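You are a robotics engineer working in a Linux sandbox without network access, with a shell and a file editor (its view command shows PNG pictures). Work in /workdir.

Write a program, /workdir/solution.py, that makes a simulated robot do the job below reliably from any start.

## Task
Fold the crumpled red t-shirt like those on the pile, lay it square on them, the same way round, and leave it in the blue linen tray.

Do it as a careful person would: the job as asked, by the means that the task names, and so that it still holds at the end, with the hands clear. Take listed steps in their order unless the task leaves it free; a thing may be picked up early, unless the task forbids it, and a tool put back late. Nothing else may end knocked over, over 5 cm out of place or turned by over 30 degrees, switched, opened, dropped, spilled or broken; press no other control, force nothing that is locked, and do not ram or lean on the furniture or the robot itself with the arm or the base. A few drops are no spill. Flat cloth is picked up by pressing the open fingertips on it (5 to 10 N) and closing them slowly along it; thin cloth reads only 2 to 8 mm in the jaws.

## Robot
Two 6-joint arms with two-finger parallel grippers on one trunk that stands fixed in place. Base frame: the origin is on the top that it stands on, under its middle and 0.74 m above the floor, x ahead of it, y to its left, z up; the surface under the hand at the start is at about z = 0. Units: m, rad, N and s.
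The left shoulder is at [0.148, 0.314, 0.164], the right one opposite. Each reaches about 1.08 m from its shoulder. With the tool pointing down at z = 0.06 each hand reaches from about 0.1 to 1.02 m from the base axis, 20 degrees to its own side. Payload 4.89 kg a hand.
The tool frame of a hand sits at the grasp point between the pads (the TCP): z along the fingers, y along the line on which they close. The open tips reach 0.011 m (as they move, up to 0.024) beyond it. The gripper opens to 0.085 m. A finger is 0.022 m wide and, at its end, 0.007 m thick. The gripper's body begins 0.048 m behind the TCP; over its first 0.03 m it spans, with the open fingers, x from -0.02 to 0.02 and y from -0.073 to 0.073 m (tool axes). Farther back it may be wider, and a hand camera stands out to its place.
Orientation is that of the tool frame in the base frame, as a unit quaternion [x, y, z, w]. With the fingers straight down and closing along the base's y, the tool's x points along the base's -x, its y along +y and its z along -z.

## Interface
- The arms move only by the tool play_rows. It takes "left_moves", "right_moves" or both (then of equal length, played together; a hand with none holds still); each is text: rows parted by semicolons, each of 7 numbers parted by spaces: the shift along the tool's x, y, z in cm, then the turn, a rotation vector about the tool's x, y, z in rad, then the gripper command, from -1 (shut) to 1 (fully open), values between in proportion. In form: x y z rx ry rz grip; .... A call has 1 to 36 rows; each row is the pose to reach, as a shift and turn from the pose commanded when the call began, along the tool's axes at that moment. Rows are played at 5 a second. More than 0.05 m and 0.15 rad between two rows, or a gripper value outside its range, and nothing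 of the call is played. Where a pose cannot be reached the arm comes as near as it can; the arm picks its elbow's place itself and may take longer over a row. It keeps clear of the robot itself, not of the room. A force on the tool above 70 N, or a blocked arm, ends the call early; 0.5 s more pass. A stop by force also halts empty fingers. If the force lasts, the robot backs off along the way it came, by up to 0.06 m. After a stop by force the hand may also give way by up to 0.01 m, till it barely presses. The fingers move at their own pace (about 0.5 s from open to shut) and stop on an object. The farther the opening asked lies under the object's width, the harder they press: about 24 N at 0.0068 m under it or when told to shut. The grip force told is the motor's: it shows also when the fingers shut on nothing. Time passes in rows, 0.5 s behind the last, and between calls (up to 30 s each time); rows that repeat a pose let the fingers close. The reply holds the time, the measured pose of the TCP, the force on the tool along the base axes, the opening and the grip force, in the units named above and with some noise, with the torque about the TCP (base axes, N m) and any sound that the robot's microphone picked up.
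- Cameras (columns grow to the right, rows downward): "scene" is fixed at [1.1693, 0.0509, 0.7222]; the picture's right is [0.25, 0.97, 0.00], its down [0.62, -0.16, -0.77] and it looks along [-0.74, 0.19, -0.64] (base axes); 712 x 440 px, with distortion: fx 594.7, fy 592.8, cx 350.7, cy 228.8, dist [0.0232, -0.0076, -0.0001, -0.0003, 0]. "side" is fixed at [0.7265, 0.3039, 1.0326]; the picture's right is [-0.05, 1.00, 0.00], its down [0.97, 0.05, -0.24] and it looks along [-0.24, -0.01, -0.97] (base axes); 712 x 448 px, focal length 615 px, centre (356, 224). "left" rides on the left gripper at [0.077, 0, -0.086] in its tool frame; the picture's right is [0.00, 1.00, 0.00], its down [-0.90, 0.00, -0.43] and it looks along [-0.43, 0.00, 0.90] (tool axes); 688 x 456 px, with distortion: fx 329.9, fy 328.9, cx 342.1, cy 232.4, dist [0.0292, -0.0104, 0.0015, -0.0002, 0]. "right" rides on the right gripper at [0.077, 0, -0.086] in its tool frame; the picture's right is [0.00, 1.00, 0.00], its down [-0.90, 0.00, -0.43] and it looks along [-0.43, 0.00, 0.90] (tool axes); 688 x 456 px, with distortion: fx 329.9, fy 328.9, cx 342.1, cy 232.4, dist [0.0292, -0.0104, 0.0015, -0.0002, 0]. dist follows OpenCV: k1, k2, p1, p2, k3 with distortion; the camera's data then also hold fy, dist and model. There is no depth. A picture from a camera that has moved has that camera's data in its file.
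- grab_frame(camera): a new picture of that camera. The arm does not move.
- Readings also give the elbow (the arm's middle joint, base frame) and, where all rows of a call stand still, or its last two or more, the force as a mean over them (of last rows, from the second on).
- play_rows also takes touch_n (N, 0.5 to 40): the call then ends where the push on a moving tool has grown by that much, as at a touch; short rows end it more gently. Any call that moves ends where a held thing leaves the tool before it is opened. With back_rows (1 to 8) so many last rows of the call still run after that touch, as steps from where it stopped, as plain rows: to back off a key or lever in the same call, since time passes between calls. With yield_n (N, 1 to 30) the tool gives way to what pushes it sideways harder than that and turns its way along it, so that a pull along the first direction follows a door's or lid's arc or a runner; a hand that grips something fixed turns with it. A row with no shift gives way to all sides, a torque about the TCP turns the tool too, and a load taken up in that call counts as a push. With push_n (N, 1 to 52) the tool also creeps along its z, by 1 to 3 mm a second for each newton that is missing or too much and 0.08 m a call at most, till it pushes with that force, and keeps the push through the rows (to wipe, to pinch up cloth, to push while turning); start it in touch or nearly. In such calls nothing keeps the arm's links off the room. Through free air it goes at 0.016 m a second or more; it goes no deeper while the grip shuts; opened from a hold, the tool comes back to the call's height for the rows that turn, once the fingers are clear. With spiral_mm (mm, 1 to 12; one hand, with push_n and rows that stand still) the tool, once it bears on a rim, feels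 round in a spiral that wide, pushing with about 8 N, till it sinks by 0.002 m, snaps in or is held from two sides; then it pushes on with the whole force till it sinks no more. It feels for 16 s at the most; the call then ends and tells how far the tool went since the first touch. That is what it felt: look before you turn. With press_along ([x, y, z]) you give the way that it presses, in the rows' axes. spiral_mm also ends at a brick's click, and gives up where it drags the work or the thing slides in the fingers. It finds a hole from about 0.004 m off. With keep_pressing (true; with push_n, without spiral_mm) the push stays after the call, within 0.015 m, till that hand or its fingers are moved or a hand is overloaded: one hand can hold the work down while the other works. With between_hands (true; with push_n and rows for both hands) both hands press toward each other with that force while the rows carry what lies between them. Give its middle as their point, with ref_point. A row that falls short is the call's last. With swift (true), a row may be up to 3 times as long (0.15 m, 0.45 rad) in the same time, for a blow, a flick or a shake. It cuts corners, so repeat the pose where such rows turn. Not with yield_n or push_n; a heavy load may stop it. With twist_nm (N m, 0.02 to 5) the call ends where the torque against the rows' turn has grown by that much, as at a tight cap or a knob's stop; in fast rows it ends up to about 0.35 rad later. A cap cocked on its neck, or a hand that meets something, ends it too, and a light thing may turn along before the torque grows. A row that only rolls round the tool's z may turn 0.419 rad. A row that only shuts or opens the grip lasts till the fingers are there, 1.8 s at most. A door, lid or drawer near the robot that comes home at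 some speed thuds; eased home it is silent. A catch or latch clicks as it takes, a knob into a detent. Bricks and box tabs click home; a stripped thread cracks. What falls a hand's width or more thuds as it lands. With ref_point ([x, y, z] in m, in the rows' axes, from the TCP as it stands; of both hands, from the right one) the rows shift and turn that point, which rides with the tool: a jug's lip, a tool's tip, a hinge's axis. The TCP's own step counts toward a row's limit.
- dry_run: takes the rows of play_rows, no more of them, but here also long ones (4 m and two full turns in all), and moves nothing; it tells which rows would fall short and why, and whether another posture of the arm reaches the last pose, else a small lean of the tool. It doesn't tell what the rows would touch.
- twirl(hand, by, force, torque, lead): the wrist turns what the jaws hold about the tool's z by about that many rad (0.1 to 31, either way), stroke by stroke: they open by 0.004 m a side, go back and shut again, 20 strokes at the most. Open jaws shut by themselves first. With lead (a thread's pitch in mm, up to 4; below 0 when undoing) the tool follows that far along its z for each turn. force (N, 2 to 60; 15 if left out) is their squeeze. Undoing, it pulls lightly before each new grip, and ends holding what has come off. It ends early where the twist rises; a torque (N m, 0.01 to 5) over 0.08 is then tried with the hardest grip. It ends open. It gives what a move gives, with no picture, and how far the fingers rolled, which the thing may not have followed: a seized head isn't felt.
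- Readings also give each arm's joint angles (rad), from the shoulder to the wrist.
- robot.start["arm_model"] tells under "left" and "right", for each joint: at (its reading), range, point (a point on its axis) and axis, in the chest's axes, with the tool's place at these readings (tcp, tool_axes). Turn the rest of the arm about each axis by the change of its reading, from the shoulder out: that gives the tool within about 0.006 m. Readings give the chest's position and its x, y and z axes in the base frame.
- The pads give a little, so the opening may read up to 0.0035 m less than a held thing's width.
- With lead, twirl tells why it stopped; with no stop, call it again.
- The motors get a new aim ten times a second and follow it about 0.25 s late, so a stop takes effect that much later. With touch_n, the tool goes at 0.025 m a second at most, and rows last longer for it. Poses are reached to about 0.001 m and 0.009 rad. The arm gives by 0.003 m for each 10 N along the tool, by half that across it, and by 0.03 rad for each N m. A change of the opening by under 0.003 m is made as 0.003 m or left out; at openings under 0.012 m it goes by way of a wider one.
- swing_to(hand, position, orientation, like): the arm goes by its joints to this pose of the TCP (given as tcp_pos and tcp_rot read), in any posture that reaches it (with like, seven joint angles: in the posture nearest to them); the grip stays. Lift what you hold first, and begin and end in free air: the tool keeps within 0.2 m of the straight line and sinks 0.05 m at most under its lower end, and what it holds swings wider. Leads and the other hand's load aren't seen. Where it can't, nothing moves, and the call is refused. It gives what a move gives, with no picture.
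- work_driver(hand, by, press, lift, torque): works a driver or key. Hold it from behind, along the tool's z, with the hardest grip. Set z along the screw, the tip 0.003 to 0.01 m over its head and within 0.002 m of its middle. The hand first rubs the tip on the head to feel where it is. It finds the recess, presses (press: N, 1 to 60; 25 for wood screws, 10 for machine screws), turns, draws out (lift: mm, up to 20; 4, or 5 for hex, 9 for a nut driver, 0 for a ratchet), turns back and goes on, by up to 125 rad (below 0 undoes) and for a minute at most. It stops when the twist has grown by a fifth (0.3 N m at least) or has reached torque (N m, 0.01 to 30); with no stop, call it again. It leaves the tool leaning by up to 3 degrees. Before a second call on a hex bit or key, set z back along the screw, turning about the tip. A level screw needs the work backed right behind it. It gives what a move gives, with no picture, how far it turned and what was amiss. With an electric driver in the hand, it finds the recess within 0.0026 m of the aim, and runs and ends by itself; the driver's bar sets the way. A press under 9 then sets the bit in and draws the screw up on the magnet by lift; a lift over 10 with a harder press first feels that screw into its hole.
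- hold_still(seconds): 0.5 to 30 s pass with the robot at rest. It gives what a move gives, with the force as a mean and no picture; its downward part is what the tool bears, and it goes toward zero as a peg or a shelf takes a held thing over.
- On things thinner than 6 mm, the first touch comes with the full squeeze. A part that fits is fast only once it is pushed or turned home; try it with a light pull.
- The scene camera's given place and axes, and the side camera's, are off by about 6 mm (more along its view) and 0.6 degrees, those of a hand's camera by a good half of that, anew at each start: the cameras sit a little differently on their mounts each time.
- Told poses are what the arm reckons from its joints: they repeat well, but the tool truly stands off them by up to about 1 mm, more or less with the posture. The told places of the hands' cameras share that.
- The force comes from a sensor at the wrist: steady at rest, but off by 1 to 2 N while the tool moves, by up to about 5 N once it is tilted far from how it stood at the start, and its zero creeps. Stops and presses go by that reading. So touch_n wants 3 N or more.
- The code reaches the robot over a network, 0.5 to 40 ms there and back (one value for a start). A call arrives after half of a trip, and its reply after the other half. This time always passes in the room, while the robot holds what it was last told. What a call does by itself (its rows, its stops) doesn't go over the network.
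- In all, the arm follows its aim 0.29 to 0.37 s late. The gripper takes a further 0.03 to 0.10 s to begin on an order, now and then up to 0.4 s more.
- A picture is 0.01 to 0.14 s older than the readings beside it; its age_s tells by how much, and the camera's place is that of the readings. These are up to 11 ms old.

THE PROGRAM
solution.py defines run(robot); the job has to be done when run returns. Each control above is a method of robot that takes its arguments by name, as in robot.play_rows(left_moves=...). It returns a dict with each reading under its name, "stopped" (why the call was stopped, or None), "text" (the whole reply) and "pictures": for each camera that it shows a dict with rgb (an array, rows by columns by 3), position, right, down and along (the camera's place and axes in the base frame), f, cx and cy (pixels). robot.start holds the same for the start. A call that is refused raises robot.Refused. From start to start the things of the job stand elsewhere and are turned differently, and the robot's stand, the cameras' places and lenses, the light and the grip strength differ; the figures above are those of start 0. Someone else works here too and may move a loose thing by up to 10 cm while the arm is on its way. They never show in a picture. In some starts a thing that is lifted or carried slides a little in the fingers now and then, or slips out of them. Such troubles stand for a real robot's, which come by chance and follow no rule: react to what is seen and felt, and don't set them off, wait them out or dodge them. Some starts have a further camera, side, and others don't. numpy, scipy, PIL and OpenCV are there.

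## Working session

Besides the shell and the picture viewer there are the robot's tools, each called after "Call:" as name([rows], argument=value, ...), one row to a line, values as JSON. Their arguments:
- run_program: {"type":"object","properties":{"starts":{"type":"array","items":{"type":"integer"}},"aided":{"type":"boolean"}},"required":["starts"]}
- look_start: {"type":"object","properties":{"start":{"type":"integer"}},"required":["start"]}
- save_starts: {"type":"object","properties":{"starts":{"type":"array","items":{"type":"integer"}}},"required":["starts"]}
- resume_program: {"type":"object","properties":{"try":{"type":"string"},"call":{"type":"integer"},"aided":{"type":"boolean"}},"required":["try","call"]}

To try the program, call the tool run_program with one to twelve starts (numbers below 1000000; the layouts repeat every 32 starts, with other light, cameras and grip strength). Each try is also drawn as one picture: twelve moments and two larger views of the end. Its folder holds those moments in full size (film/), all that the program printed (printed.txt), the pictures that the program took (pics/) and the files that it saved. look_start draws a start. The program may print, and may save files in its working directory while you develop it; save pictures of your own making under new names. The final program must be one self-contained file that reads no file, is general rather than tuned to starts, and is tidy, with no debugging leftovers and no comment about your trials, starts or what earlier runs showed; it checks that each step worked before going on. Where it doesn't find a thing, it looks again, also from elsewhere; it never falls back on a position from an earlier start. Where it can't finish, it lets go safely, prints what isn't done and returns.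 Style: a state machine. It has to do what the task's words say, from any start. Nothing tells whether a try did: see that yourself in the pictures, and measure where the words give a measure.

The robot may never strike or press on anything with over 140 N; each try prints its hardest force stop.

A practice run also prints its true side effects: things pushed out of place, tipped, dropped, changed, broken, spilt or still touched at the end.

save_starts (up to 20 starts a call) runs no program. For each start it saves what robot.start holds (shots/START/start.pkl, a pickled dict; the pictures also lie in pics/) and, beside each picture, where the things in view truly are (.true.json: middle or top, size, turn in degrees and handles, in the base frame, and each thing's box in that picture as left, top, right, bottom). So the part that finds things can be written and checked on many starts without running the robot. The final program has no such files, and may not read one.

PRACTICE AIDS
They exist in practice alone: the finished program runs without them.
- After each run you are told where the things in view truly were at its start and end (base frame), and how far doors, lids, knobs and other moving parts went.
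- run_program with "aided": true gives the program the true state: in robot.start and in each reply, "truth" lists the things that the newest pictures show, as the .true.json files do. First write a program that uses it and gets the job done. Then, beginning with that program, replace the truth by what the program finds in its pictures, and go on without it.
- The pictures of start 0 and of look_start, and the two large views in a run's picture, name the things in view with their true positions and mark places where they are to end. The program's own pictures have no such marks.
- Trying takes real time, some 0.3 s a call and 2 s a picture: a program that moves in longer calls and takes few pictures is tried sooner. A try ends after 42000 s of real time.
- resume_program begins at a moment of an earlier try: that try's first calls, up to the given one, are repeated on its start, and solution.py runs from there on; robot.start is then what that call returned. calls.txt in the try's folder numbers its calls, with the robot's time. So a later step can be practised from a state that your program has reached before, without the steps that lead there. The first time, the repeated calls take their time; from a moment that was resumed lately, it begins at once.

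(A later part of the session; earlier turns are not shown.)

```bash
cd /workdir && sed -n 1,420p src/c_job.py
```

```text
# ---------------------------------------------------------------- where to work

SIDE_FOLD = PILE_HALF[1]
CROSS_FOLD = SHIRT_LENGTH - 2 * PILE_HALF[0]
DIAGONAL = 0.7
HOVER = 0.1
FAST, CARRY, SLOW = 0.55, 0.33, 0.15
HANG_PLACE = np.array([0.48, 0.0])
CAMERA = np.array([0.077, 0, -0.086 - FINGERTIP])
PLACES = Frame(*(lambda x, y, angle: (np.c_[x.ravel(), y.ravel()], angle.ravel()))(
    *np.meshgrid(np.arange(0.1, 0.85, 0.02), np.arange(-0.45, 0.55, 0.02), np.arange(-24, 24) * PI / 24)))

# How the held shirt comes to lie: the two held points, the way that the hands draw it, how far it
# trails behind them and what it covers.
Layout = namedtuple("Layout", "ends way depth cover")


def ramp(value, easy, limit):
    share = (value - easy) / (limit - easy)
    return np.where(share > 1, np.inf, np.clip(share, 0, 1) ** 2)


def reach_effort(hand, point, height=0.0):
    """A rough cost of having a hand at a place."""
    own, other = (length(point - BASES[h][:2]) for h in (hand, OTHER[hand]))
    return (ramp(np.hypot(own, max(height - 0.16, 0)), 0.85, 1.04) + ramp(own, 0.34, 0.24)
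            + ramp(other, 0.33, 0.2) + ramp(length(point), 0.25, 0.13))


def effort(left, right, heights=(0.0, 0.0)):
    """A rough cost of having both hands at places."""
    crossed = np.abs(wrap(bearing(left - right) - bearing((left + right) / 2 + [0.3, 0]) - PI / 2))
    return sum(map(reach_effort, HANDS, (left, right), heights)) + ramp(crossed, 0.7, 2.2)


def either_way(*pairs):
    """The cost of taking both hands through pairs of places, whichever hand takes which."""
    return np.minimum(sum(effort(a, b) for a, b in pairs), sum(effort(b, a) for a, b in pairs))


def mirrored(point, axis, at):
    point = np.array(point, float)
    point[axis] = 2 * at - point[axis]
    return point


def folded_outline(side, hem):
    """The outline with one side folded in, from the collar to a line across the body."""
    rest = OUTLINE[5:] * [1, side]
    rest[-1, 0] = hem
    return np.vstack([[(hem, side * SIDE_FOLD), (0.643, side * SIDE_FOLD)], rest])


def half_folded(side):
    """Points on the outline of the shirt with one side folded in and the hem brought up."""
    return np.array([(CROSS_FOLD, 0.143), (CROSS_FOLD, -0.05), (CROSS_FOLD, -0.242), (0.53, -0.355), (0.5, 0.143)]) * [1, side]


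def hem_places(side):
    return np.array([[INSET, side * (SIDE_FOLD - INSET)], [INSET, -side * 0.2]])


def edge_places(side):
    return np.array([[0.59, side * (SIDE_FOLD - 0.012)], [CROSS_FOLD + 0.018, side * (SIDE_FOLD - 0.012)]])


def fold_effort(shirt, side, room, dock):
    """A rough cost of folding a shirt that lies flat on its face, beginning with one side."""
    flap = [grasp_place((kind, side)) for kind in ("hem", "sleeve")]
    over = [mirrored(p, 1, side * SIDE_FOLD) for p in flap]
    hem, edge = hem_places(side), edge_places(side)
    raised = [mirrored(p, 0, CROSS_FOLD) for p in hem]
    flap, over, hem, raised, edge = ([shirt.world(p) for p in pair] for pair in (flap, over, hem, raised, edge))
    cost = either_way(flap, over) + either_way(hem, raised) + (side > 0)
    for point in flap + hem + edge:
        cost = cost + 2 * ramp(room.free(point), 0.08, 0.015)
    for point in [(SHIRT_LENGTH, 0.07), (SHIRT_LENGTH, -0.07), (0.64, -side * SIDE_FOLD)]:
        cost = cost + 2 * ramp(room.free(shirt.world(point)), 0.06, 0.0)
    for point in half_folded(side):
        cost = cost + 2 * ramp(outside_box(dock.local(shirt.world(point)), TRAY_HALF), 0.07, 0.0)
    return cost + effort(**dict(zip(drape_hands(dock), edge)))


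def drape_effort(dock):
    """A rough cost of having the hands over both ends of the pile's far side."""
    ends = dock.world([[-0.1, 0.18], [0.17, 0.18]])
    return sum(reach_effort(hand, end, 0.33) for hand, end in zip(drape_hands(dock), ends))


def drape_hands(dock):
    """The hands that carry the collar's end and the fold's end of the shirt to the pile."""
    return HANDS if dock.x[1] < -0.35 else HANDS[::-1]


def held_places(layout, back, height, slope):
    """Where the hands are, some way back from their last places, while the cloth below them has that slope."""
    way = unit(layout.way)
    leads = {hand: end @ way - min(e @ way for e in layout.ends.values()) for hand, end in layout.ends.items()}
    return {hand: np.array([*(layout.ends[hand] + (leads[hand] * (math.cos(slope) - 1) - back) * way),
                            height + leads[hand] * math.sin(slope)]) for hand in HANDS}


def placements(layout, room, goal):
    """Frames in which the shirt could be laid out, with their costs, the best first."""
    def kept(frames, cost):
        return Frame(frames.origin[cost < np.inf], frames.angle[cost < np.inf]), cost[cost < np.inf]

    left, right = held_places(layout, layout.depth + 0.05, layout.depth + 0.04, PI / 2).values()
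    frames = PLACES.moved(-layout.cover.mean(0))
    cost = effort(**{hand: frames.world(end) for hand, end in layout.ends.items()})
    cost += effort(frames.world(left), frames.world(right), (left[2], right[2]))
    frames, cost = kept(frames, cost)
    for end in layout.ends.values():
        cost += ramp(room.free(frames.world(end)), 0.06, 0.02)
        cost += ramp(room.off_tray(frames.world(end - 0.1 * unit(layout.way))), 0.06, 0.02)
    across = unit(layout.way + PI / 2)
    spread = (layout.cover - right[:2]) @ across
    curtain = frames.world(right[:2] + np.linspace(spread.min(), spread.max(), 9)[:, None, None] * across)
    cost += 3 * ramp(off_robot(curtain).min(0), 0.16, 0.06) + ramp(room.off_counter(curtain).min(0), 0.15, 0.05)
    frames, cost = kept(frames, cost + goal(frames))
    points = frames.world(layout.cover[:, None])
    off = (room.on_table(points) < 0).mean(0)
    cost += 3 * ramp(off, 0, 0.3) + 5 * off
    cost += 3 * ramp(room.off_tray(points).min(0), 0.04, -0.03) + 3 * ramp(off_robot(points).min(0), 0.05, 0)
    return [(cost[k], Frame(frames.origin[k], frames.angle[k])) for k in np.argsort(cost)[:40] if cost[k] < np.inf]


def trail_lines(hand, room):
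    """Frames along whose x a hand could trail the shirt, whose far end comes to lie a little past their origin."""
    start, end = PLACES.world([-0.08, 0]), PLACES.world([0.7, 0])
    cost = reach_effort(hand, start, 0.82) + ramp(room.on_table(start), 0.08, -0.03) + ramp(-end[:, 0], -0.35, -0.15)
    cost += ramp(room.on_table(end), 0.05, -0.25) + 4 * ramp(room.off_tray(PLACES.world([0.47, 0])), 0.2, 0.04)
    for x in (0.02, 0.3):
        cost += effort(**{hand: end, OTHER[hand]: PLACES.world([x, 0])}) / 2
    for x in (-0.02, 0.14, 0.3):
        cost += 2 * ramp(room.free(PLACES.world([x, 0])), 0.15, 0.04)
    for x in (0.4, 0.55, 0.7):
        cost += ramp(off_robot(PLACES.world([x, 0])), 0.22, 0.1)
    return [Frame(PLACES.origin[k], PLACES.angle[k]) for k in np.argsort(cost)[:30:2] if cost[k] < np.inf]


def flat_layout(corners):
    """The layout of a shirt that is held by both corners of its hem, or by those of one side."""
    (_, side), (_, other) = corners.values()
    way, depth = (side * PI / 2, 0.55) if side == other else (PI, 0.65)
    return Layout({hand: grasp_place(corner) for hand, corner in corners.items()}, way, depth, COVER)


def rough_layouts(span):
    """The layouts of a shirt that is held by any two points."""
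    depth = np.interp(span, [0.5, 0.72], [0.62, 0.47])
    cover = cover_points(np.array([[0, span / 2], [0, -span / 2], [-depth, -0.17], [-depth, 0.17]]))
    return [Layout({"left": np.array([0, y]), "right": np.array([0, -y])}, 0.0, depth, cover)
            for y in (span / 2, -span / 2)]


def pair_step(speed, left, right, grip=SHUT, leans=ANY_LEAN, pause=0.0):
    """A step of both hands, which head along the line between them."""
    yaw = wrap(bearing(np.subtract(left, right)), PI / 2)
    return Step(speed, {"left": Aim(left, yaw, grip, leans), "right": Aim(right, yaw, grip, leans)}, pause)


def lifted(points, height):
    return {hand: np.array([*point[:2], height]) for hand, point in points.items()}


def descent(points, height=0.003):
    """Steps that bring the half open fingers of both hands down on two places."""
    return [pair_step(speed, **lifted(points, z), grip=AJAR, leans=BOTH_TIPS_DOWN)
            for speed, z in [(FAST, height + HOVER), (0.25, height + 0.025), (0.08, height)]]


def spaced(middle, angle, span, height):
    return lifted({"left": middle + unit(angle) * span / 2, "right": middle - unit(angle) * span / 2}, height)


def swing(points, target, heights):
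    """Steps that carry two held points to a target in a turn about their middle."""
    (a, u), (b, v) = (((p["left"] + p["right"])[:2] / 2, (p["left"] - p["right"])[:2]) for p in (points, target))
    start, end = wrap(bearing(u), PI / 2), wrap(bearing(v), PI / 2)
    return [pair_step(CARRY, **spaced(a + (b - a) * share, start + (end - start) * share,
                                      length(u) + (length(v) - length(u)) * share, height))
            for share, height in heights]


def lay_steps(points, layout, frame):
    """Steps that take the hanging shirt out, let it down and draw it flat."""
    depth, steps = layout.depth, []
    for speed, *stage in [(CARRY, depth + 0.05, depth + 0.04, PI / 2), (CARRY, 0.88 * depth, 0.66 * depth, 1.0),
                          (0.38, 0.42 * depth, 0.29 * depth, 0.5), (0.3, 0.06, 0.035, 0.1), (SLOW, 0, 0.008, 0)]:
        ends = {hand: np.array([*frame.world(p), p[2]]) for hand, p in held_places(layout, *stage).items()}
        if steps:
            steps.append(pair_step(speed, **ends))
        else:
            steps = swing(points, ends, [(share, depth + 0.08) for share in (0.02, 0.33, 0.66)])
            steps.append(pair_step(speed, **ends, pause=0.4))
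    return steps


def arc_steps(points, targets, rise, height):
    """Steps that turn two pinched points over to their targets in low arcs."""
    steps = []
    for angle in np.linspace(0, PI, 7)[1:]:
        ends = {hand: np.array([*(p + (targets[hand] - p) * (1 - math.cos(angle)) / 2),
                                height + rise * length(targets[hand] - p) * math.sin(angle)])
                for hand, p in points.items()}
        steps.append(pair_step(SLOW if angle > 3 else 0.28, **ends))
    return steps


def drape_steps(points, collar_hand, side, pile, beyond):
    """Steps that lift the half folded shirt by its folded side and let it down on the pile in a zigzag.

    beyond tells how much farther the shirt goes past the collar's hand than past the other one.
    """
    span = length(points["left"] - points["right"])
    order = 1 if collar_hand == "right" else -1

    def over(across, height):
        return spaced(pile.world([beyond / 2, -side * across]), pile.angle + (order < 0) * PI, span + 0.01,
                      PILE_TOP + height)

    steps = swing(points, over(-0.08, 0.52), [(0.05, 0.2), (0.15, 0.45), (0.4, 0.57), (0.7, 0.57)])
    for speed, across, height, pause in [(CARRY, -0.08, 0.52, 1.0), (0.2, 0.18, 0.29, 0.2), (0.2, 0.02, 0.18, 0),
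                                         (0.2, -0.09, 0.07, 0), (0.1, -0.125, 0.022, 0)]:
        steps.append(pair_step(speed, **over(across, height), pause=pause))
    return steps


def push_ways(tray, axis, distance):
    """Ways to set the open fingertips beside the tray and push it along one of its axes.

    On its left the hand leans over the tray, as the counter overhangs there.
    """
    way = np.eye(2)[axis] * np.sign(distance)
    lean, slant, aside = (0.35, 0.24, 0.02) if way[1] < 0 else (-0.12, -0.1, 0)
    side = Frame(tray.world([aside, 0] - way * (TRAY_HALF[axis] + 0.011)), tray.angle + bearing(way))
    low = 0.002 + 0.011 * abs(math.sin(lean))

    def at(speed, ahead, height, turn):
        place = side.world([ahead + slant * height - 0.011 * math.sin(lean), 0])
        aim = Aim([*place, height - 0.011], side.angle + turn, OPEN, np.array([[-lean * math.cos(turn), 0]]))
        return Step(speed, {"left": aim})

    end = abs(distance)
    return [([at(FAST, -0.008, 0.19, turn), at(0.25, -0.008, 0.075, turn)], [at(0.1, -0.008, low, turn)],
             [at(0.1, end, low, turn), at(0.1, end - 0.02, low + 0.004, turn), at(0.3, end - 0.03, 0.19, turn)])
            for turn in (0, PI)]


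def camera_aim(place, target, yaw):
    """The aim that puts a hand's camera at a place, with a target in the part of its picture that is clear."""
    offset = Frame(place[:2], yaw).local(target)
    lean = math.atan2(length(offset), place[2]) * unit(bearing(offset)) + [-0.22, 0]
    point = place - attitude(np.array([[0, 0, 0, yaw, *lean]])).apply(CAMERA)[0]
    return Aim(point, yaw, OPEN, lean[None])


def rest_aim(hand):
    return Aim(BASES[hand] + [0.34, 0, 0.26], 0.0, OPEN)


# ---------------------------------------------------------------- the job

class Job:
    """The state machine: each state does one step and returns the next state."""

    def __init__(self, robot):
        self.robot = robot
        fixed = [p["position"] for name, p in robot.start["pictures"].items() if name not in HANDS]
        self.room = Room(fixed)
        self.arms = Arms(robot, self.room)
        self.home = self.dock = self.parking = self.pile = None
        self.cloth = self.shirt = self.side = self.laid = None
        self.expected = HANG_PLACE
        self.holds = []
        self.misses = 0

    # ------------------------------------------------------------ looking

    def look(self, targets, height, keep=()):
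        """Views from above some targets, one for each hand named; the other hand rests or keeps still."""
        for pull, drop, turn in itertools.product((0, 0.08, 0.16, 0.26), (0, 0.07), (PI / 2, 2.3, 0.5)):
            aims = {hand: rest_aim(hand) for hand in HANDS if hand not in keep}
            for hand, target in targets.items():
                outward = target - BASES[hand][:2]
                place = target - unit(bearing(outward)) * pull * np.sign(length(outward) - 0.4)
                aims[hand] = camera_aim(np.array([*place, height - drop]), target, turn * np.sign(BASES[hand][1]))
            try:
                self.arms.go(Step(FAST, aims), period=2 * PI)
            except NoWay:
                continue
            return [View(self.robot.grab_frame(camera=hand)["pictures"][hand], hand, self.arms) for hand in targets]
        raise NoWay("there is no place to look from")

    def look_around(self, centre, height=0.68, spread=0.17):
        centre = np.clip(centre, [0.3, -0.25], [0.7, 0.3])
        return self.look({"left": centre + [0, spread], "right": centre - [0, spread]}, height)

    def see_cloth(self, height=0.68, spread=0.17):
        """Looks where the shirt is expected, and again from above what shows of it if that is not all."""
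        views = self.look_around(self.expected, height, spread)
        for centre in ([0.35, 0.2], [0.6, -0.15], None):
            try:
                self.cloth = Cloth(views, self.room)
                if self.cloth.hidden < 0.0005 or centre is None:
                    break
                centre = (self.cloth.centre + centre) / 2
            except Trouble:
                if centre is None:
                    raise
            views += self.look_around(centre)
        self.expected = self.cloth.centre
        return self.cloth

    def see_tray(self):
        """Finds the tray and its pile from straight above."""
        for height in (0.62, 0.7, 0.55):
            views = self.look({"left": self.room.tray.origin}, height)
            tray, seen = find_tray(views)
            self.room.tray = Frame(tray.origin, wrap(2 * tray.angle, 2 * self.room.tray.angle) / 2)
            if seen > 0.95:
                break
        return views

    # ------------------------------------------------------------ handling

    def first_way(self, ways, **options):
        """The cheapest of some ways to make a move, each given as legs of steps."""
        best = (np.inf,)
        for legs in ways:
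            try:
                cost, planned = self.arms.plan(*legs, **options)
            except NoWay:
                continue
            if cost < best[0]:
                best = cost, planned
        if len(best) == 1:
            raise NoWay("the arms cannot make the move")
        return best[1]

    def plan_turn(self, places, targets, rise, height):
        """The legs that bring the hands to two places and then fold these over to two targets."""
        if min(self.room.free(place) for place in places) < 0.003:
            raise NoWay("a place to pinch is not on the bare table")
        ways = [(descent(dict(zip(order, places))),
                 arc_steps(dict(zip(order, places)), dict(zip(order, targets)), rise, height))
                for order in (HANDS, HANDS[::-1])]
        return self.first_way(ways, twists=(0, -0.6, 0.6, PI / 2))

    def plan_side_fold(self, side):
        places = [self.corners[kind, side] for kind in ("hem", "sleeve")]
        if any(place is None for place in places):
            raise NoWay("a corner of that side does not show")
        targets = [self.shirt.world(mirrored(self.shirt.local(p), 1, side * SIDE_FOLD)) for p in places]
        return self.plan_turn(places, targets, 0.27, 0.012)

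    def plan_cross_fold(self, places, fold):
        targets = [mirrored(place, 0, fold) for place in places]
        return self.plan_turn(self.shirt.world(places), self.shirt.world(targets), 0.3, 0.018)

    def plan_drape(self, grasps, side, pile, beyond):
        order = drape_hands(self.dock)
        points = dict(zip(order, grasps))
        return self.first_way([(descent(points, 0.008), drape_steps(points, order[0], side, pile, beyond))],
                              twists=(0, -0.5, 0.5))

    def can_fold(self, side):
        """Whether the arms can do all the folding where the shirt lies now."""
        tray = self.room.tray
        if outside_box(self.dock.local(self.shirt.world(half_folded(side))), TRAY_HALF).min() < 0:
            return False
        try:
            self.plan_side_fold(side)
            self.plan_cross_fold(hem_places(side), CROSS_FOLD)
            self.room.tray = self.dock
            self.plan_drape(self.shirt.world(edge_places(side)), side, self.dock, 0.067)
        except NoWay:
            return False
        finally:
            self.room.tray = tray
        return True

    def pinch_and_carry(self, approach, carry):
        self.arms.follow(approach)
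        self.arms.pinch(HANDS)
        self.arms.follow(carry)
        self.arms.release()

    def stretch(self, limit):
        """Moves the hands apart until the cloth between them is taut; returns their distance."""
        points = {hand: self.arms.point(hand) for hand in HANDS}
        line = points["left"] - points["right"]
        wide = spaced((points["left"] + points["right"])[:2] / 2, bearing(line), limit, points["left"][2])
        self.arms.follow(self.arms.plan([pair_step(0.05, **wide)])[1][0], touch_n=4)
        return length(self.arms.point("left") - self.arms.point("right"))

    def lay(self, options):
        """Lays the hanging shirt out in the first of some placements that the arms can serve."""
        points = {hand: self.arms.point(hand) for hand in HANDS}
        for _, layout, frame in sorted(options, key=lambda option: option[0])[:25]:
            try:
                leg = self.arms.plan(lay_steps(points, layout, frame))[1][0]
            except NoWay:
                continue
            self.arms.follow(leg)
            self.laid = np.array([self.arms.point(hand)[:2] for hand in HANDS])
            self.expected = frame.world(layout.cover.mean(0))
            self.arms.release()
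            return
        raise NoWay("there is no room to lay the shirt out")

    def folding_goal(self, frames):
        return np.minimum(*[fold_effort(frames, side, self.room, self.dock) for side in (-1, 1)])

    def open_goal(self, frames):
        """The cost of a place where the shirt is only spread: its corners should lie where hands can take them."""
        sides = [[frames.world(grasp_place((kind, side))) for kind in ("hem", "sleeve")] for side in (1, -1)]
```

```bash
cd /workdir && sed -n 420,704p src/c_job.py
```

```text
        sides = [[frames.world(grasp_place((kind, side))) for kind in ("hem", "sleeve")] for side in (1, -1)]
        return 6 + sum(np.minimum(effort(*pair) + sum(ramp(self.room.free(p), 0.05, 0.015) for p in pair), 4)
                       for pair in sides)

    def move_tray(self, target):
        """Pushes the tray with the left hand's fingertips until its middle is at a place."""
        for _ in range(5):
            views = self.see_tray()
            tray = self.room.tray
            error = tray.local(target)
            if np.abs(error).max() < 0.022:
                return views
            axis = int(np.abs(error).argmax())
            approach, sink, push = self.first_way(push_ways(tray, axis, error[axis]), period=2 * PI,
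                                                  room=self.room.for_pushing())
            self.arms.follow(approach)
            if self.arms.follow(sink, touch_n=6):
                self.arms.go(Step(SLOW, {"left": self.arms.here("left", self.arms.backward("left", 0.12))}),
                             room=self.room.for_pushing())
                continue
            self.arms.follow(push)
            self.room.tray = tray.moved(np.eye(2)[axis] * error[axis])
        raise Trouble("the tray does not go where it is pushed")

    # ------------------------------------------------------------ states

    def survey(self):
        """Finds the table, the tray and the pile."""
        views = self.look_around(np.array([0.45, 0.05]), 0.72, 0.24)
        try:
            self.room.tray = find_tray(views)[0]
        except Trouble:
            views += self.look_around(np.array([0.3, 0.3])) + self.look_around(np.array([0.6, -0.2]))
            self.room.tray = find_tray(views)[0]
        above = self.see_tray()
        self.pile = find_pile(above, self.room.tray)
        self.room.tray = self.home = Frame(self.room.tray.origin, wrap(2 * self.room.tray.angle, 2 * self.pile.angle) / 2)
        self.room.table, self.room.table_half = find_table(views + above, self.home)
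        docks = [self.home.moved([0, -shift]) for shift in np.arange(0, 0.4, 0.02)]
        self.dock = next((dock for dock in docks if drape_effort(dock) < 1), docks[-1])
        try:
            self.expected = Cloth(views + above, self.room).centre
        except Trouble:
            pass
        return self.make_room

    def make_room(self):
        """Pushes the tray back if the table is too small to fold the shirt beside it."""
        tray, choices = self.room.tray, []
        layout = flat_layout({"left": ("hem", -1), "right": ("sleeve", -1)})
        for back in (0, 0.3, 0.35, 0.4):
            self.room.tray = self.home.moved([-back, 0])
            if not back or self.room.on_table(self.room.tray.world([-0.1, 0])) > 0:
                found = placements(layout, self.room, self.folding_goal)
                choices.append((found[0][0] + 10 * back if found else 99 - back, back))
        self.room.tray = tray
        self.parking = self.home.world([-min(choices)[1], 0])
        if length(tray.origin - self.parking) > 0.05:
            self.move_tray(self.parking)
        return self.assess

    def assess(self):
        """Looks how the shirt lies and chooses what to do with it."""
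        cloth = self.see_cloth()
        laid, self.laid = self.laid, None
        self.shirt, likeness = cloth.match(OUTLINE, np.arange(12) * PI / 6) if cloth.area > 0.2 else (None, 0)
        if likeness > (0.8 if laid is None or self.holds[-1] == "diagonal" else 0.7):
            self.corners = {name: cloth.grasp_near(self.shirt.world(place), self.shirt.angle + way, 0.12)
                            for name, (place, way) in CORNERS.items()}
            flat = likeness > 0.87 and cloth.shortfall(self.shirt, BODY[np.abs(BODY[:, 1]) < SIDE_FOLD]) < 0.025
            if flat and not cloth.face_up:
                for self.side in sorted((-1, 1), key=lambda side: fold_effort(self.shirt, side, self.room, self.dock)):
                    if self.can_fold(self.side):
                        return self.fold_side
        else:
            self.corners = cloth.as_laid(laid) if laid is not None else {}
        return self.spread if len(self.corners) > 1 else self.pull_out

    def pull_out(self):
        """Pinches a tip of the heap and lifts it."""
        if self.cloth.area < 0.12:
            self.see_cloth(0.5, 0.13)
        tips = [(self.cloth.grasp_near(tip, way, 0.01), way) for tip, way in self.cloth.tips()]
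        tips = [(place, way) for place, way in tips if self.room.free(place) > 0.01]
        for (place, way), hand in itertools.product(tips[self.misses % 3:] + tips, HANDS):
            down = [Step(speed, {hand: Aim([*place, z], way, AJAR, BOTH_TIPS_DOWN)})
                    for speed, z in [(FAST, 0.15), (0.25, 0.03), (0.08, 0.003)]]
            down[0].aims[OTHER[hand]] = rest_aim(OTHER[hand])
            rise = [Step(CARRY, {hand: Aim([*(place + self.cloth.centre) / 2, 0.3], way, SHUT)})]
            try:
                approach, rise = self.arms.plan(down, rise, twists=(0, -0.5, 0.5, -1, 1))[1]
            except NoWay:
                continue
            self.arms.follow(approach)
            self.arms.pinch([hand])
            self.holder, self.trailings = hand, 0
            self.arms.follow(rise)
            return self.trail
        raise NoWay("no tip of the shirt is in reach")

    def trail(self):
        """Hangs the shirt from one hand and trails it on the table, so that its lowest corner ends farthest off."""
        arms, hand = self.arms, self.holder
        for line in trail_lines(hand, self.room):
            yaw = bearing(line.world([0.3, 0]) - BASES[hand][:2])
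            steps = [Step(CARRY, {hand: Aim([*line.world([x, 0]), z], yaw, SHUT)}, pause)
                     for x, z, pause in [(-0.08, 0.82, 0.6), (0.3, 0.52, 0), (0.6, 0.3, 0), (0.7, 0.27, 0)]]
            steps[0].aims[OTHER[hand]] = rest_aim(OTHER[hand])
            try:
                leg = arms.plan(steps, twists=(0, -0.8, 0.8, PI / 2), loose=[hand])[1][0]
            except NoWay:
                continue
            arms.follow(leg)
            self.line = line
            self.trailings += 1
            return self.take_far_end
        raise NoWay("there is no room to trail the shirt")

    def take_far_end(self):
        """Takes the trailing end with the free hand and stretches the shirt between the hands."""
        arms, line, hand = self.arms, self.line, OTHER[self.holder]
        cloth = Cloth(self.look({hand: line.world([0.16, 0])}, 0.6, keep=[self.holder]), self.room)
        tip = cloth.rim[(cloth.rim @ line.x).argmin()]
        if sample(cloth.clear, tip - 0.02 * line.x) < 0.5:
            raise Trouble("the shirt's far end is not in sight")
        held = {self.holder: arms.point(self.holder), hand: np.array([*cloth.grasp_near(tip, line.angle + PI, 0.01), 0])}
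        span = min(length(held["left"] - held["right"]) + 0.05, 0.74)
        hopeful = span > 0.6 or self.trailings > 2
        down = [Step(step.speed, {hand: step.aims[hand]}) for step in descent(held)]
        hang = swing(held, spaced(HANG_PLACE, PI / 2, span if hopeful else 0.3, 0), [(0.3, 0.38), (1, 0.62)])
        approach, hang = arms.plan(down, hang, twists=(0, -0.8, 0.8, PI / 2), loose=[self.holder])[1]
        arms.follow(approach)
        arms.pinch([hand])
        arms.follow(hang)
        if hopeful:
            self.span = self.stretch(0.82) - 0.025
            if self.span > DIAGONAL or self.trailings > 2:
                return self.lay_open
            arms.go(pair_step(CARRY, **spaced(HANG_PLACE, PI / 2, 0.3, 0.7)))
        arms.release([self.holder], rise=0)
        self.holder = hand
        return self.trail

    def lay_open(self):
        """Lays the shirt down from the two corners by which it is stretched."""
        def goal(frames):
            sides = [(frames.world([0, y * self.span / 2]), frames.world([-0.45, y * 0.12])) for y in (-1, 1)]
            return sum(3 * np.minimum(ramp(self.room.free(far), 0.05, -0.05) + either_way((end, far)) / 2, 2)
                       for end, far in sides)

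        self.holds.append("diagonal")
        self.lay([(cost, layout, frame) for layout in rough_layouts(self.span)
                  for cost, frame in placements(layout, self.room, goal)])
        return self.assess

    def spread(self):
        """Takes the shirt by the hem or by one side and draws it flat, on its face where it can be folded."""
        cloth, arms = self.cloth, self.arms
        places = {name: p for name, p in self.corners.items() if p is not None and self.room.free(p) > 0.008}
        options = []
        for names, mirror in itertools.product(itertools.permutations(places, 2), (1, -1)):
            (kind, side), (other_kind, other_side) = names
            hold = "side" if side == other_side else "hem" if kind == other_kind == "hem" else None
            points = dict(zip(HANDS, (places[name] for name in names)))
            cost = effort(**points) + 3 * self.holds[-2:].count(hold)
            if hold and cost < np.inf:
                layout = flat_layout({hand: (kind, side * mirror) for hand, (kind, side) in zip(HANDS, names)})
                found = placements(layout, self.room, self.folding_goal) if cloth.face_up == (mirror < 0) else []
                found = found or [(c + 10, f) for c, f in placements(layout, self.room, self.open_goal)]
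                options += [(cost + c + 0.1 * rank, hold, points, layout, found)
                            for rank, (c, _) in enumerate(found[:1])]
        for _, hold, points, layout, found in sorted(options, key=lambda option: option[0]):
            span = length(layout.ends["left"] - layout.ends["right"])
            hanging = spaced(HANG_PLACE, PI / 2, min(span, length(points["left"] - points["right"])) - 0.02, 0)
            hang = swing(points, hanging, [(0.3, 0.3), (1, layout.depth + 0.1)])
            for _, frame in found[:12:3]:
                try:
                    approach, hang, _ = arms.plan(descent(points), hang, lay_steps(hanging, layout, frame),
                                                  twists=(0, -0.7, 0.7, PI / 2))[1]
                except NoWay:
                    continue
                arms.follow(approach)
                arms.pinch(HANDS)
                arms.follow(hang)
                self.holds.append(hold)
                taut = self.stretch(span + 0.06)
                if taut < span:
                    middle = sum(layout.ends.values()) / 2
                    layout = layout._replace(ends={hand: middle + (end - middle) * (taut - 0.01) / span
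                                                   for hand, end in layout.ends.items()})
                self.lay([(cost, layout, frame) for cost, frame in found])
                return self.assess
        return self.pull_out

    def fold_side(self):
        """Folds one sleeve and side in over the back."""
        self.pinch_and_carry(*self.plan_side_fold(self.side))
        return self.fold_across

    def fold_across(self):
        """Brings the hem up to the shoulders."""
        cloth, side = self.see_cloth(), self.side
        self.shirt, likeness = cloth.match(folded_outline(side, 0), [self.shirt.angle])
        if likeness < 0.88:
            raise Trouble("the side is not folded in neatly")
        shirt = self.shirt
        top = 0.55 + max(cloth.edge(shirt, (0.55, y), (1, 0)) for y in (-0.065, 0.065))
        edge = side * cloth.edge(shirt, (0.05, 0), (0, side))
        places = []
        for y in (edge - side * INSET, hem_places(side)[1, 1]):
            places.append(np.array([0.12 - cloth.edge(shirt, (0.12, y), (-1, 0)) + INSET, y]))
        self.pinch_and_carry(*self.plan_cross_fold(places, top - 2 * PILE_HALF[0]))
        self.expected = shirt.world([0.49, -side * 0.08])
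        return self.measure

    def measure(self):
        """Checks the half folded shirt and finds the ends of its folded side."""
        cloth, side = self.see_cloth(0.55, 0.13), self.side
        self.shirt, likeness = cloth.match(folded_outline(side, CROSS_FOLD), [self.shirt.angle])
        shirt = self.shirt
        top = 0.55 + max(cloth.edge(shirt, (0.55, y), (1, 0)) for y in (-0.065, 0.065))
        folds = [0.45 - cloth.edge(shirt, (0.45, y), (-1, 0)) for y in (side * 0.1, -side * 0.1)]
        if likeness < 0.8:
            raise Trouble("the hem is not folded up neatly")
        ends = [top - 0.085, folds[0] + 0.018]
        widths = [cloth.edge(shirt, (x, 0), (0, side)) for x in (ends[0], ends[1] + 0.02)]
        self.grasps = [shirt.world([x, side * (width - 0.012)]) for x, width in zip(ends, widths)]
        self.beyond = top - ends[0] - (ends[1] - np.mean(folds))
        return self.fetch_tray

    def fetch_tray(self):
        """Brings the tray to where both hands can reach across it."""
        self.pile = find_pile(self.move_tray(self.dock.origin), self.room.tray)
        return self.drape

    def drape(self):
        """Lifts the shirt by its folded side and lets it down on the pile."""
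        self.pinch_and_carry(*self.plan_drape(self.grasps, self.side, self.pile, self.beyond))
        return self.check

    def check(self):
        """Looks whether the shirt lies square on the pile."""
        self.look({"left": self.pile.origin}, 0.6)
        return self.finish

    def finish(self):
        """Puts the tray back and takes the hands away."""
        if length(self.room.tray.origin - self.home.origin) > 0.022:
            self.move_tray(self.home.origin)
        self.arms.go(Step(FAST, {hand: rest_aim(hand) for hand in HANDS}), period=2 * PI)
        return None

    def recover(self):
        """Puts down what the hands still hold and begins again with a look."""
        arms = self.arms
        self.misses += 1
        self.laid = None
        if arms.holding and max(arms.point(hand)[2] for hand in arms.holding) > 0.15:
            hand = max(arms.holding, key=lambda h: arms.point(h)[2])
            free = OTHER[hand]
            arms.release([free], rise=0)
            cost = reach_effort(hand, PLACES.origin, 0.6) - 20 * self.room.free(PLACES.origin)
            self.expected = PLACES.origin[cost.argmin()]
            route = [(*arms.point(hand)[:2], 0.6), (*self.expected, 0.65), (*self.expected, 0.16)]
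            steps = [Step(CARRY, {hand: Aim(point, arms.pose[hand][YAW], SHUT)}) for point in route]
            steps[0].aims[free] = rest_aim(free)
            arms.go(*steps)
        arms.release()
        return self.make_room if self.room.table is not None else self.survey


def run(robot):
    job = Job(robot)
    state = job.survey
    for _ in range(80):
        try:
            state = state()
        except Trouble as trouble:
            print(f"{state.__name__}: {trouble}")
            if job.misses >= 12:
                break
            state = job.recover
        if state is None:
            return
    print("not done: the shirt is not folded on the pile")
```

```bash
cd /workdir && cat src/dev.py build.sh real.sh; ls tools sim runs; cat sim/many.sh; cat tools/st.sh
```

```text
# ================================================================ development wrapper
import time as _time, pickle as _pickle, os as _os, traceback as _tb
DEV = dict(stop=None, resume=None, max_miss=1, states=30)
class _Log:
    f=None; n=0; t0=_time.time(); dir='.'; robot=None; calls=0; clock=0
def _say(*a):
    m=' '.join(str(x) for x in a)
    if _Log.f is None: _Log.f=open(_Log.dir+'/log.txt','a')
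    _Log.f.write(f'{_time.time()-_Log.t0:5.0f}s t={_Log.clock:5.1f} #{_Log.calls} {m}\n'); _Log.f.flush()
def _r(v,n=3): return np.round(np.asarray(v,float),n).tolist()
def _fr(f): return f'({f.origin[0]:.3f},{f.origin[1]:.3f},{math.degrees(f.angle):.1f})'
class _Spy:
    def __init__(s,r): s.r=r; s.start=r.start; s.Refused=r.Refused
    def __getattr__(s,name):
        def call(**k):
            o=getattr(s.r,name)(**k); _Log.calls+=1; _Log.clock=o.get('clock',_Log.clock)
            if name!='grab_frame':
                m=name[:4]+' '+','.join(a for a in k if 'moves' not in a and a!='swift')
                for h in HANDS: m+=f" | {_r(o[h+'_tcp_pos'])} F{_r(o[h+'_force'],1)} g{o[h+'_finger_gap']}"
                if o['stopped']: m+=' STOP '+o['stopped'][:80]
                for l in o['text'].split('\n'):
                    if 'reach' in l or 'sound' in l or 'heard' in l: m+='\n      ! '+l[:220]
                _say(' ',m)
                if DEV.get('film') and name=='play_rows' and min(o['left_finger_gap'],o['right_finger_gap'])<0.02 and 'push_n' not in k:
                    f=s.r.grab_frame(camera='scene'); _Log.calls+=1; cv2.imwrite(f"{_Log.dir}/c{_Log.calls:03d}_{_last.get('state','')}.jpg",(255*(f['pictures']['scene']['rgb'][:,:,::-1]/255.)**0.7).astype(np.uint8),[1,85])
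            for t in o.get('truth',None) or []:
                if name=='grab_frame' and t['name']=='red staff t-shirt' and 'neck' in t and t['neck']!=getattr(s,'neck',0): s.neck=t['neck']; _say('    truth open',t['lies_open'],'neck',t['neck'],'own',t['own_corners'],'top',t['top_z'])
            return o
        return call
def _px(p): return ((np.asarray(p)[...,:2]-CORNER)/CELL)[...,::-1].round().astype(np.int32)
_last={}
def _show(tag,views=None,z=0.006,lines=(),dots=(),mask=None):
    views=views or _last['views']; im=np.zeros((*GRID.shape[:2],3),np.float32); n=np.zeros(GRID.shape[:2],np.float32)
    for v in views: c,k=v.from_above(z); im+=c*k[...,None]; n+=k
    im=(np.clip(im/np.maximum(n,1)[...,None]*0.9,0,1)**0.75*255).astype(np.uint8)
    if mask is not None: cv2.drawContours(im,cv2.findContours(mask.astype(np.uint8),0,1)[0],-1,(255,255,0),1)
    for l in lines: cv2.polylines(im,[_px(l)],True,(0,255,255),1)
    for d in dots:
        if d is not None: cv2.circle(im,tuple(map(int,_px(d))),3,(0,255,0),-1)
    im=np.ascontiguousarray(im[::-1,::-1][70:520,100:660]); cv2.putText(im,tag,(4,16),0,0.55,(255,128,0),2); _Log.n+=1
    cv2.imwrite(f'{_Log.dir}/d{_Log.n:02d}_{tag.split()[0]}.jpg',im[:,:,::-1],[1,88])
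def _wrap(owner,name,after):
    f=getattr(owner,name) if not isinstance(owner,dict) else owner[name]
    def g(*a,**k):
        o=f(*a,**k); after(o,*a,**k); return o
    g.__name__=name
    if isinstance(owner,dict): owner[name]=g
    else: setattr(owner,name,g)
def _cloth(o,s,views,room): _last.update(views=list(views),cloth=s,room=room,lines=[],dots=[],tag=''); _say(f'  cloth area {s.area:.3f} hidden {s.hidden:.4f} up {s.face_up} at {_r(s.centre)}')
def _match(o,s,outline,angles): _last['lines'].append(o[0].world(outline)); _last['tag']+=f' {o[1]:.2f}'; _say(f'  match {_fr(o[0])} iou {o[1]:.3f}')
def _laid(o,s,ends): _last['dots']+=list(o.values()); _say('  as_laid',{k:v is not None and _r(v) for k,v in o.items()})
def _flush(tag):
    if _last.get('cloth') is not None and _last.get('tag') is not None:
        r=_last['room']; _show(tag+_last['tag'],lines=_last['lines']+[r.table.world(box(r.table_half)),r.tray.world(box(TRAY_HALF))],dots=_last['dots'],mask=_last['cloth'].mask); _last['tag']=None
def _pinch(s,hands,*a,**k):
    if _last.get('dots') is not None: _last['dots']+=[s.point(h) for h in hands]
    _flush(_last.get('state','')); return _pinch0(s,hands,*a,**k)
_pinch0=Arms.pinch; Arms.pinch=_pinch
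_c0=Cloth.__init__
def _c1(s,*a): _flush(_last.get('state','')) if _last.get('lines') else None; _c0(s,*a); _cloth(None,s,*a)
Cloth.__init__=_c1
def _tagged(f):
    def g(*a,**k):
        if _last.get('tag') is None: _last['tag']=''
        return f(*a,**k)
    return g
def _dbl(o,s,ends):
    _say(f'  doubled iou {o[0]:.3f}')
    if o[1] is not None: _last['tag']+=f' d{o[0]:.2f}'; q=o[1].local(np.vstack([np.linspace(a,b,8) for a,b in zip(OUTLINE,np.roll(OUTLINE,-1,0))])); q[:,1]=abs(q[:,1]); _last['lines']=[o[2].world(q)]
_wrap(Cloth,'doubled',_tagged(_dbl)); _wrap(Cloth,'match',_tagged(_match)); _wrap(Cloth,'as_laid',_laid)
_wrap(Cloth,'shortfall',lambda o,*a:_say(f'  shortfall {o:.3f}')); _wrap(Cloth,'edge',lambda o,s,f,p,w:_say(f'  edge from {_r(p)} way {w}: {o:.3f}'))
_wrap(globals(),'find_tray',lambda o,v:_say('  tray',_fr(o[0]),f'seen {o[1]:.2f}'))
_wrap(globals(),'find_pile',lambda o,v,t:(_say('  pile',_fr(o)),_show('pile',v,PILE_TOP,[o.world(PILE_OUTLINE)])))
_wrap(globals(),'find_table',lambda o,v,t:(_say('  table',_fr(o[0]),_r(o[1])),_show('table',v,0,[o[0].world(box(o[1])),t.world(box(TRAY_HALF))])))
_wrap(Job,'look',lambda o,*a,**k:_last.update(seen=o))
def run(robot):
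    robot=_Spy(robot); job=Job(robot); state=job.survey
    if DEV['resume']:
        c=np.array(robot.start['left_tcp_pos']+robot.start['right_tcp_pos']); import glob
        S=[_pickle.load(open(f,'rb')) for p in DEV['resume'] for f in glob.glob(p)]; S=min(S,key=lambda d:np.abs(d['at']-c).max())
        F=lambda v:Frame(*v[1:]) if isinstance(v,tuple) and v[:1]==('F',) else v
        job.__dict__.update({k:F(v) for k,v in S['job'].items()}); job.room.__dict__.update({k:F(v) for k,v in S['room'].items()})
        job.arms.pose=S['pose']; job.arms.holding=S['holding']; job.arms.read(robot.start); state=getattr(job,S['state']); _Log.calls=S['calls']
        if S['cloth']: job.cloth=Cloth.__new__(Cloth); job.cloth.__dict__.update(S['cloth']); job.cloth.evidence=1.0*job.cloth.mask-job.cloth.clear
    DEV.get('setup',lambda j:None)(job)
    for _ in range(DEV['states']):
        name=state.__name__; _say('STATE',name); _last['state']=name
        P=lambda d:{k:('F',v.origin,v.angle) if isinstance(v,Frame) else v for k,v in d.items() if k not in('robot','room','arms','cloth')}
        o=job.arms.reply
        _pickle.dump(dict(at=np.array(list(o['left_tcp_pos'])+list(o['right_tcp_pos'])),job=P(job.__dict__),room=P(job.room.__dict__),pose=job.arms.pose,holding=job.arms.holding,state=name,calls=_Log.calls,
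                          cloth=job.cloth and {k:v for k,v in job.cloth.__dict__.items() if k!='evidence'}),open(f'{_Log.dir}/s{_Log.calls:03d}_{name}.pkl','wb'))
        if name==DEV['stop'] or _Log.clock>DEV.get('tmax',1e9) and name in('pull_out','trail','spread','recover'): break
        try:
            state=state()
            if name=='check': _show('check',_last['seen'],0.06,[job.pile.world(PILE_OUTLINE)])
        except Trouble as t:
            _say('TROUBLE',name,t)
            if job.misses>=DEV['max_miss']: break
            state=job.recover
        except Exception: _say(_tb.format_exc()); break
        if state is None: break
    _flush('end'); _say('END'); _Log.f.close(); _Log.f=None
#!/bin/sh
cd /workdir/src; cat a_arms.py b_eyes.py c_job.py > /workdir/final.py; cat /workdir/final.py dev.py "$@" > /workdir/devsol.py
#!/bin/sh
# real.sh "DEV options" [extra src]
cd /workdir; o=$1; shift; ./build.sh "$@"; cp devsol.py solution.py; echo "DEV.update($o)" >> solution.py
runs:
003_start18
004_start13
004_start18
004_start8
005_start0
005_start1
005_start12
005_start13
005_start17
005_start18
005_start2
005_start25
005_start26
005_start3
005_start7
005_start8
006_start1
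006_start13
006_start22
006_start4
007_start0
007_start1
007_start13
007_start22
008_start0
008_start1
008_start22
008_start7

sim:
cloth.py
go.py
heaps
jit.py
many.sh
out
t1.py
t2.py
t3.py
t4.py
t5.py
world.py

tools:
dm.py
enh.py
geo.py
lastpic.sh
mock.py
mont.py
o3.py
ov2.py
overview.py
pl.py
reach2.py
replay.py
rooms.py
st.sh
tips.py
tpl.py
tpl2.py
#!/bin/sh
# many.sh "opts" starts...
cd /workdir/sim; o=$1; shift; export OMP_NUM_THREADS=1 OPENBLAS_NUM_THREADS=1
printf '%s\n' "$@" | xargs -P2 -I{} sh -c "python3 go.py {} $o > /tmp/o{} 2>&1"; for s in "$@"; do cut -c1-700 /tmp/o$s; done
#!/bin/sh
for d in "$@"; do echo "== $d"; grep "STATE\|TROUBLE\|Trace\|Error" $d/log.txt | sed 's/.* t= *\([0-9]*\)\.[0-9] #\([0-9]*\) STATE \(.*\)/\3(\1,#\2)/; s/.*TROUBLE \(.*\)/[\1]/' | tr '\n' ' '; echo; done
```

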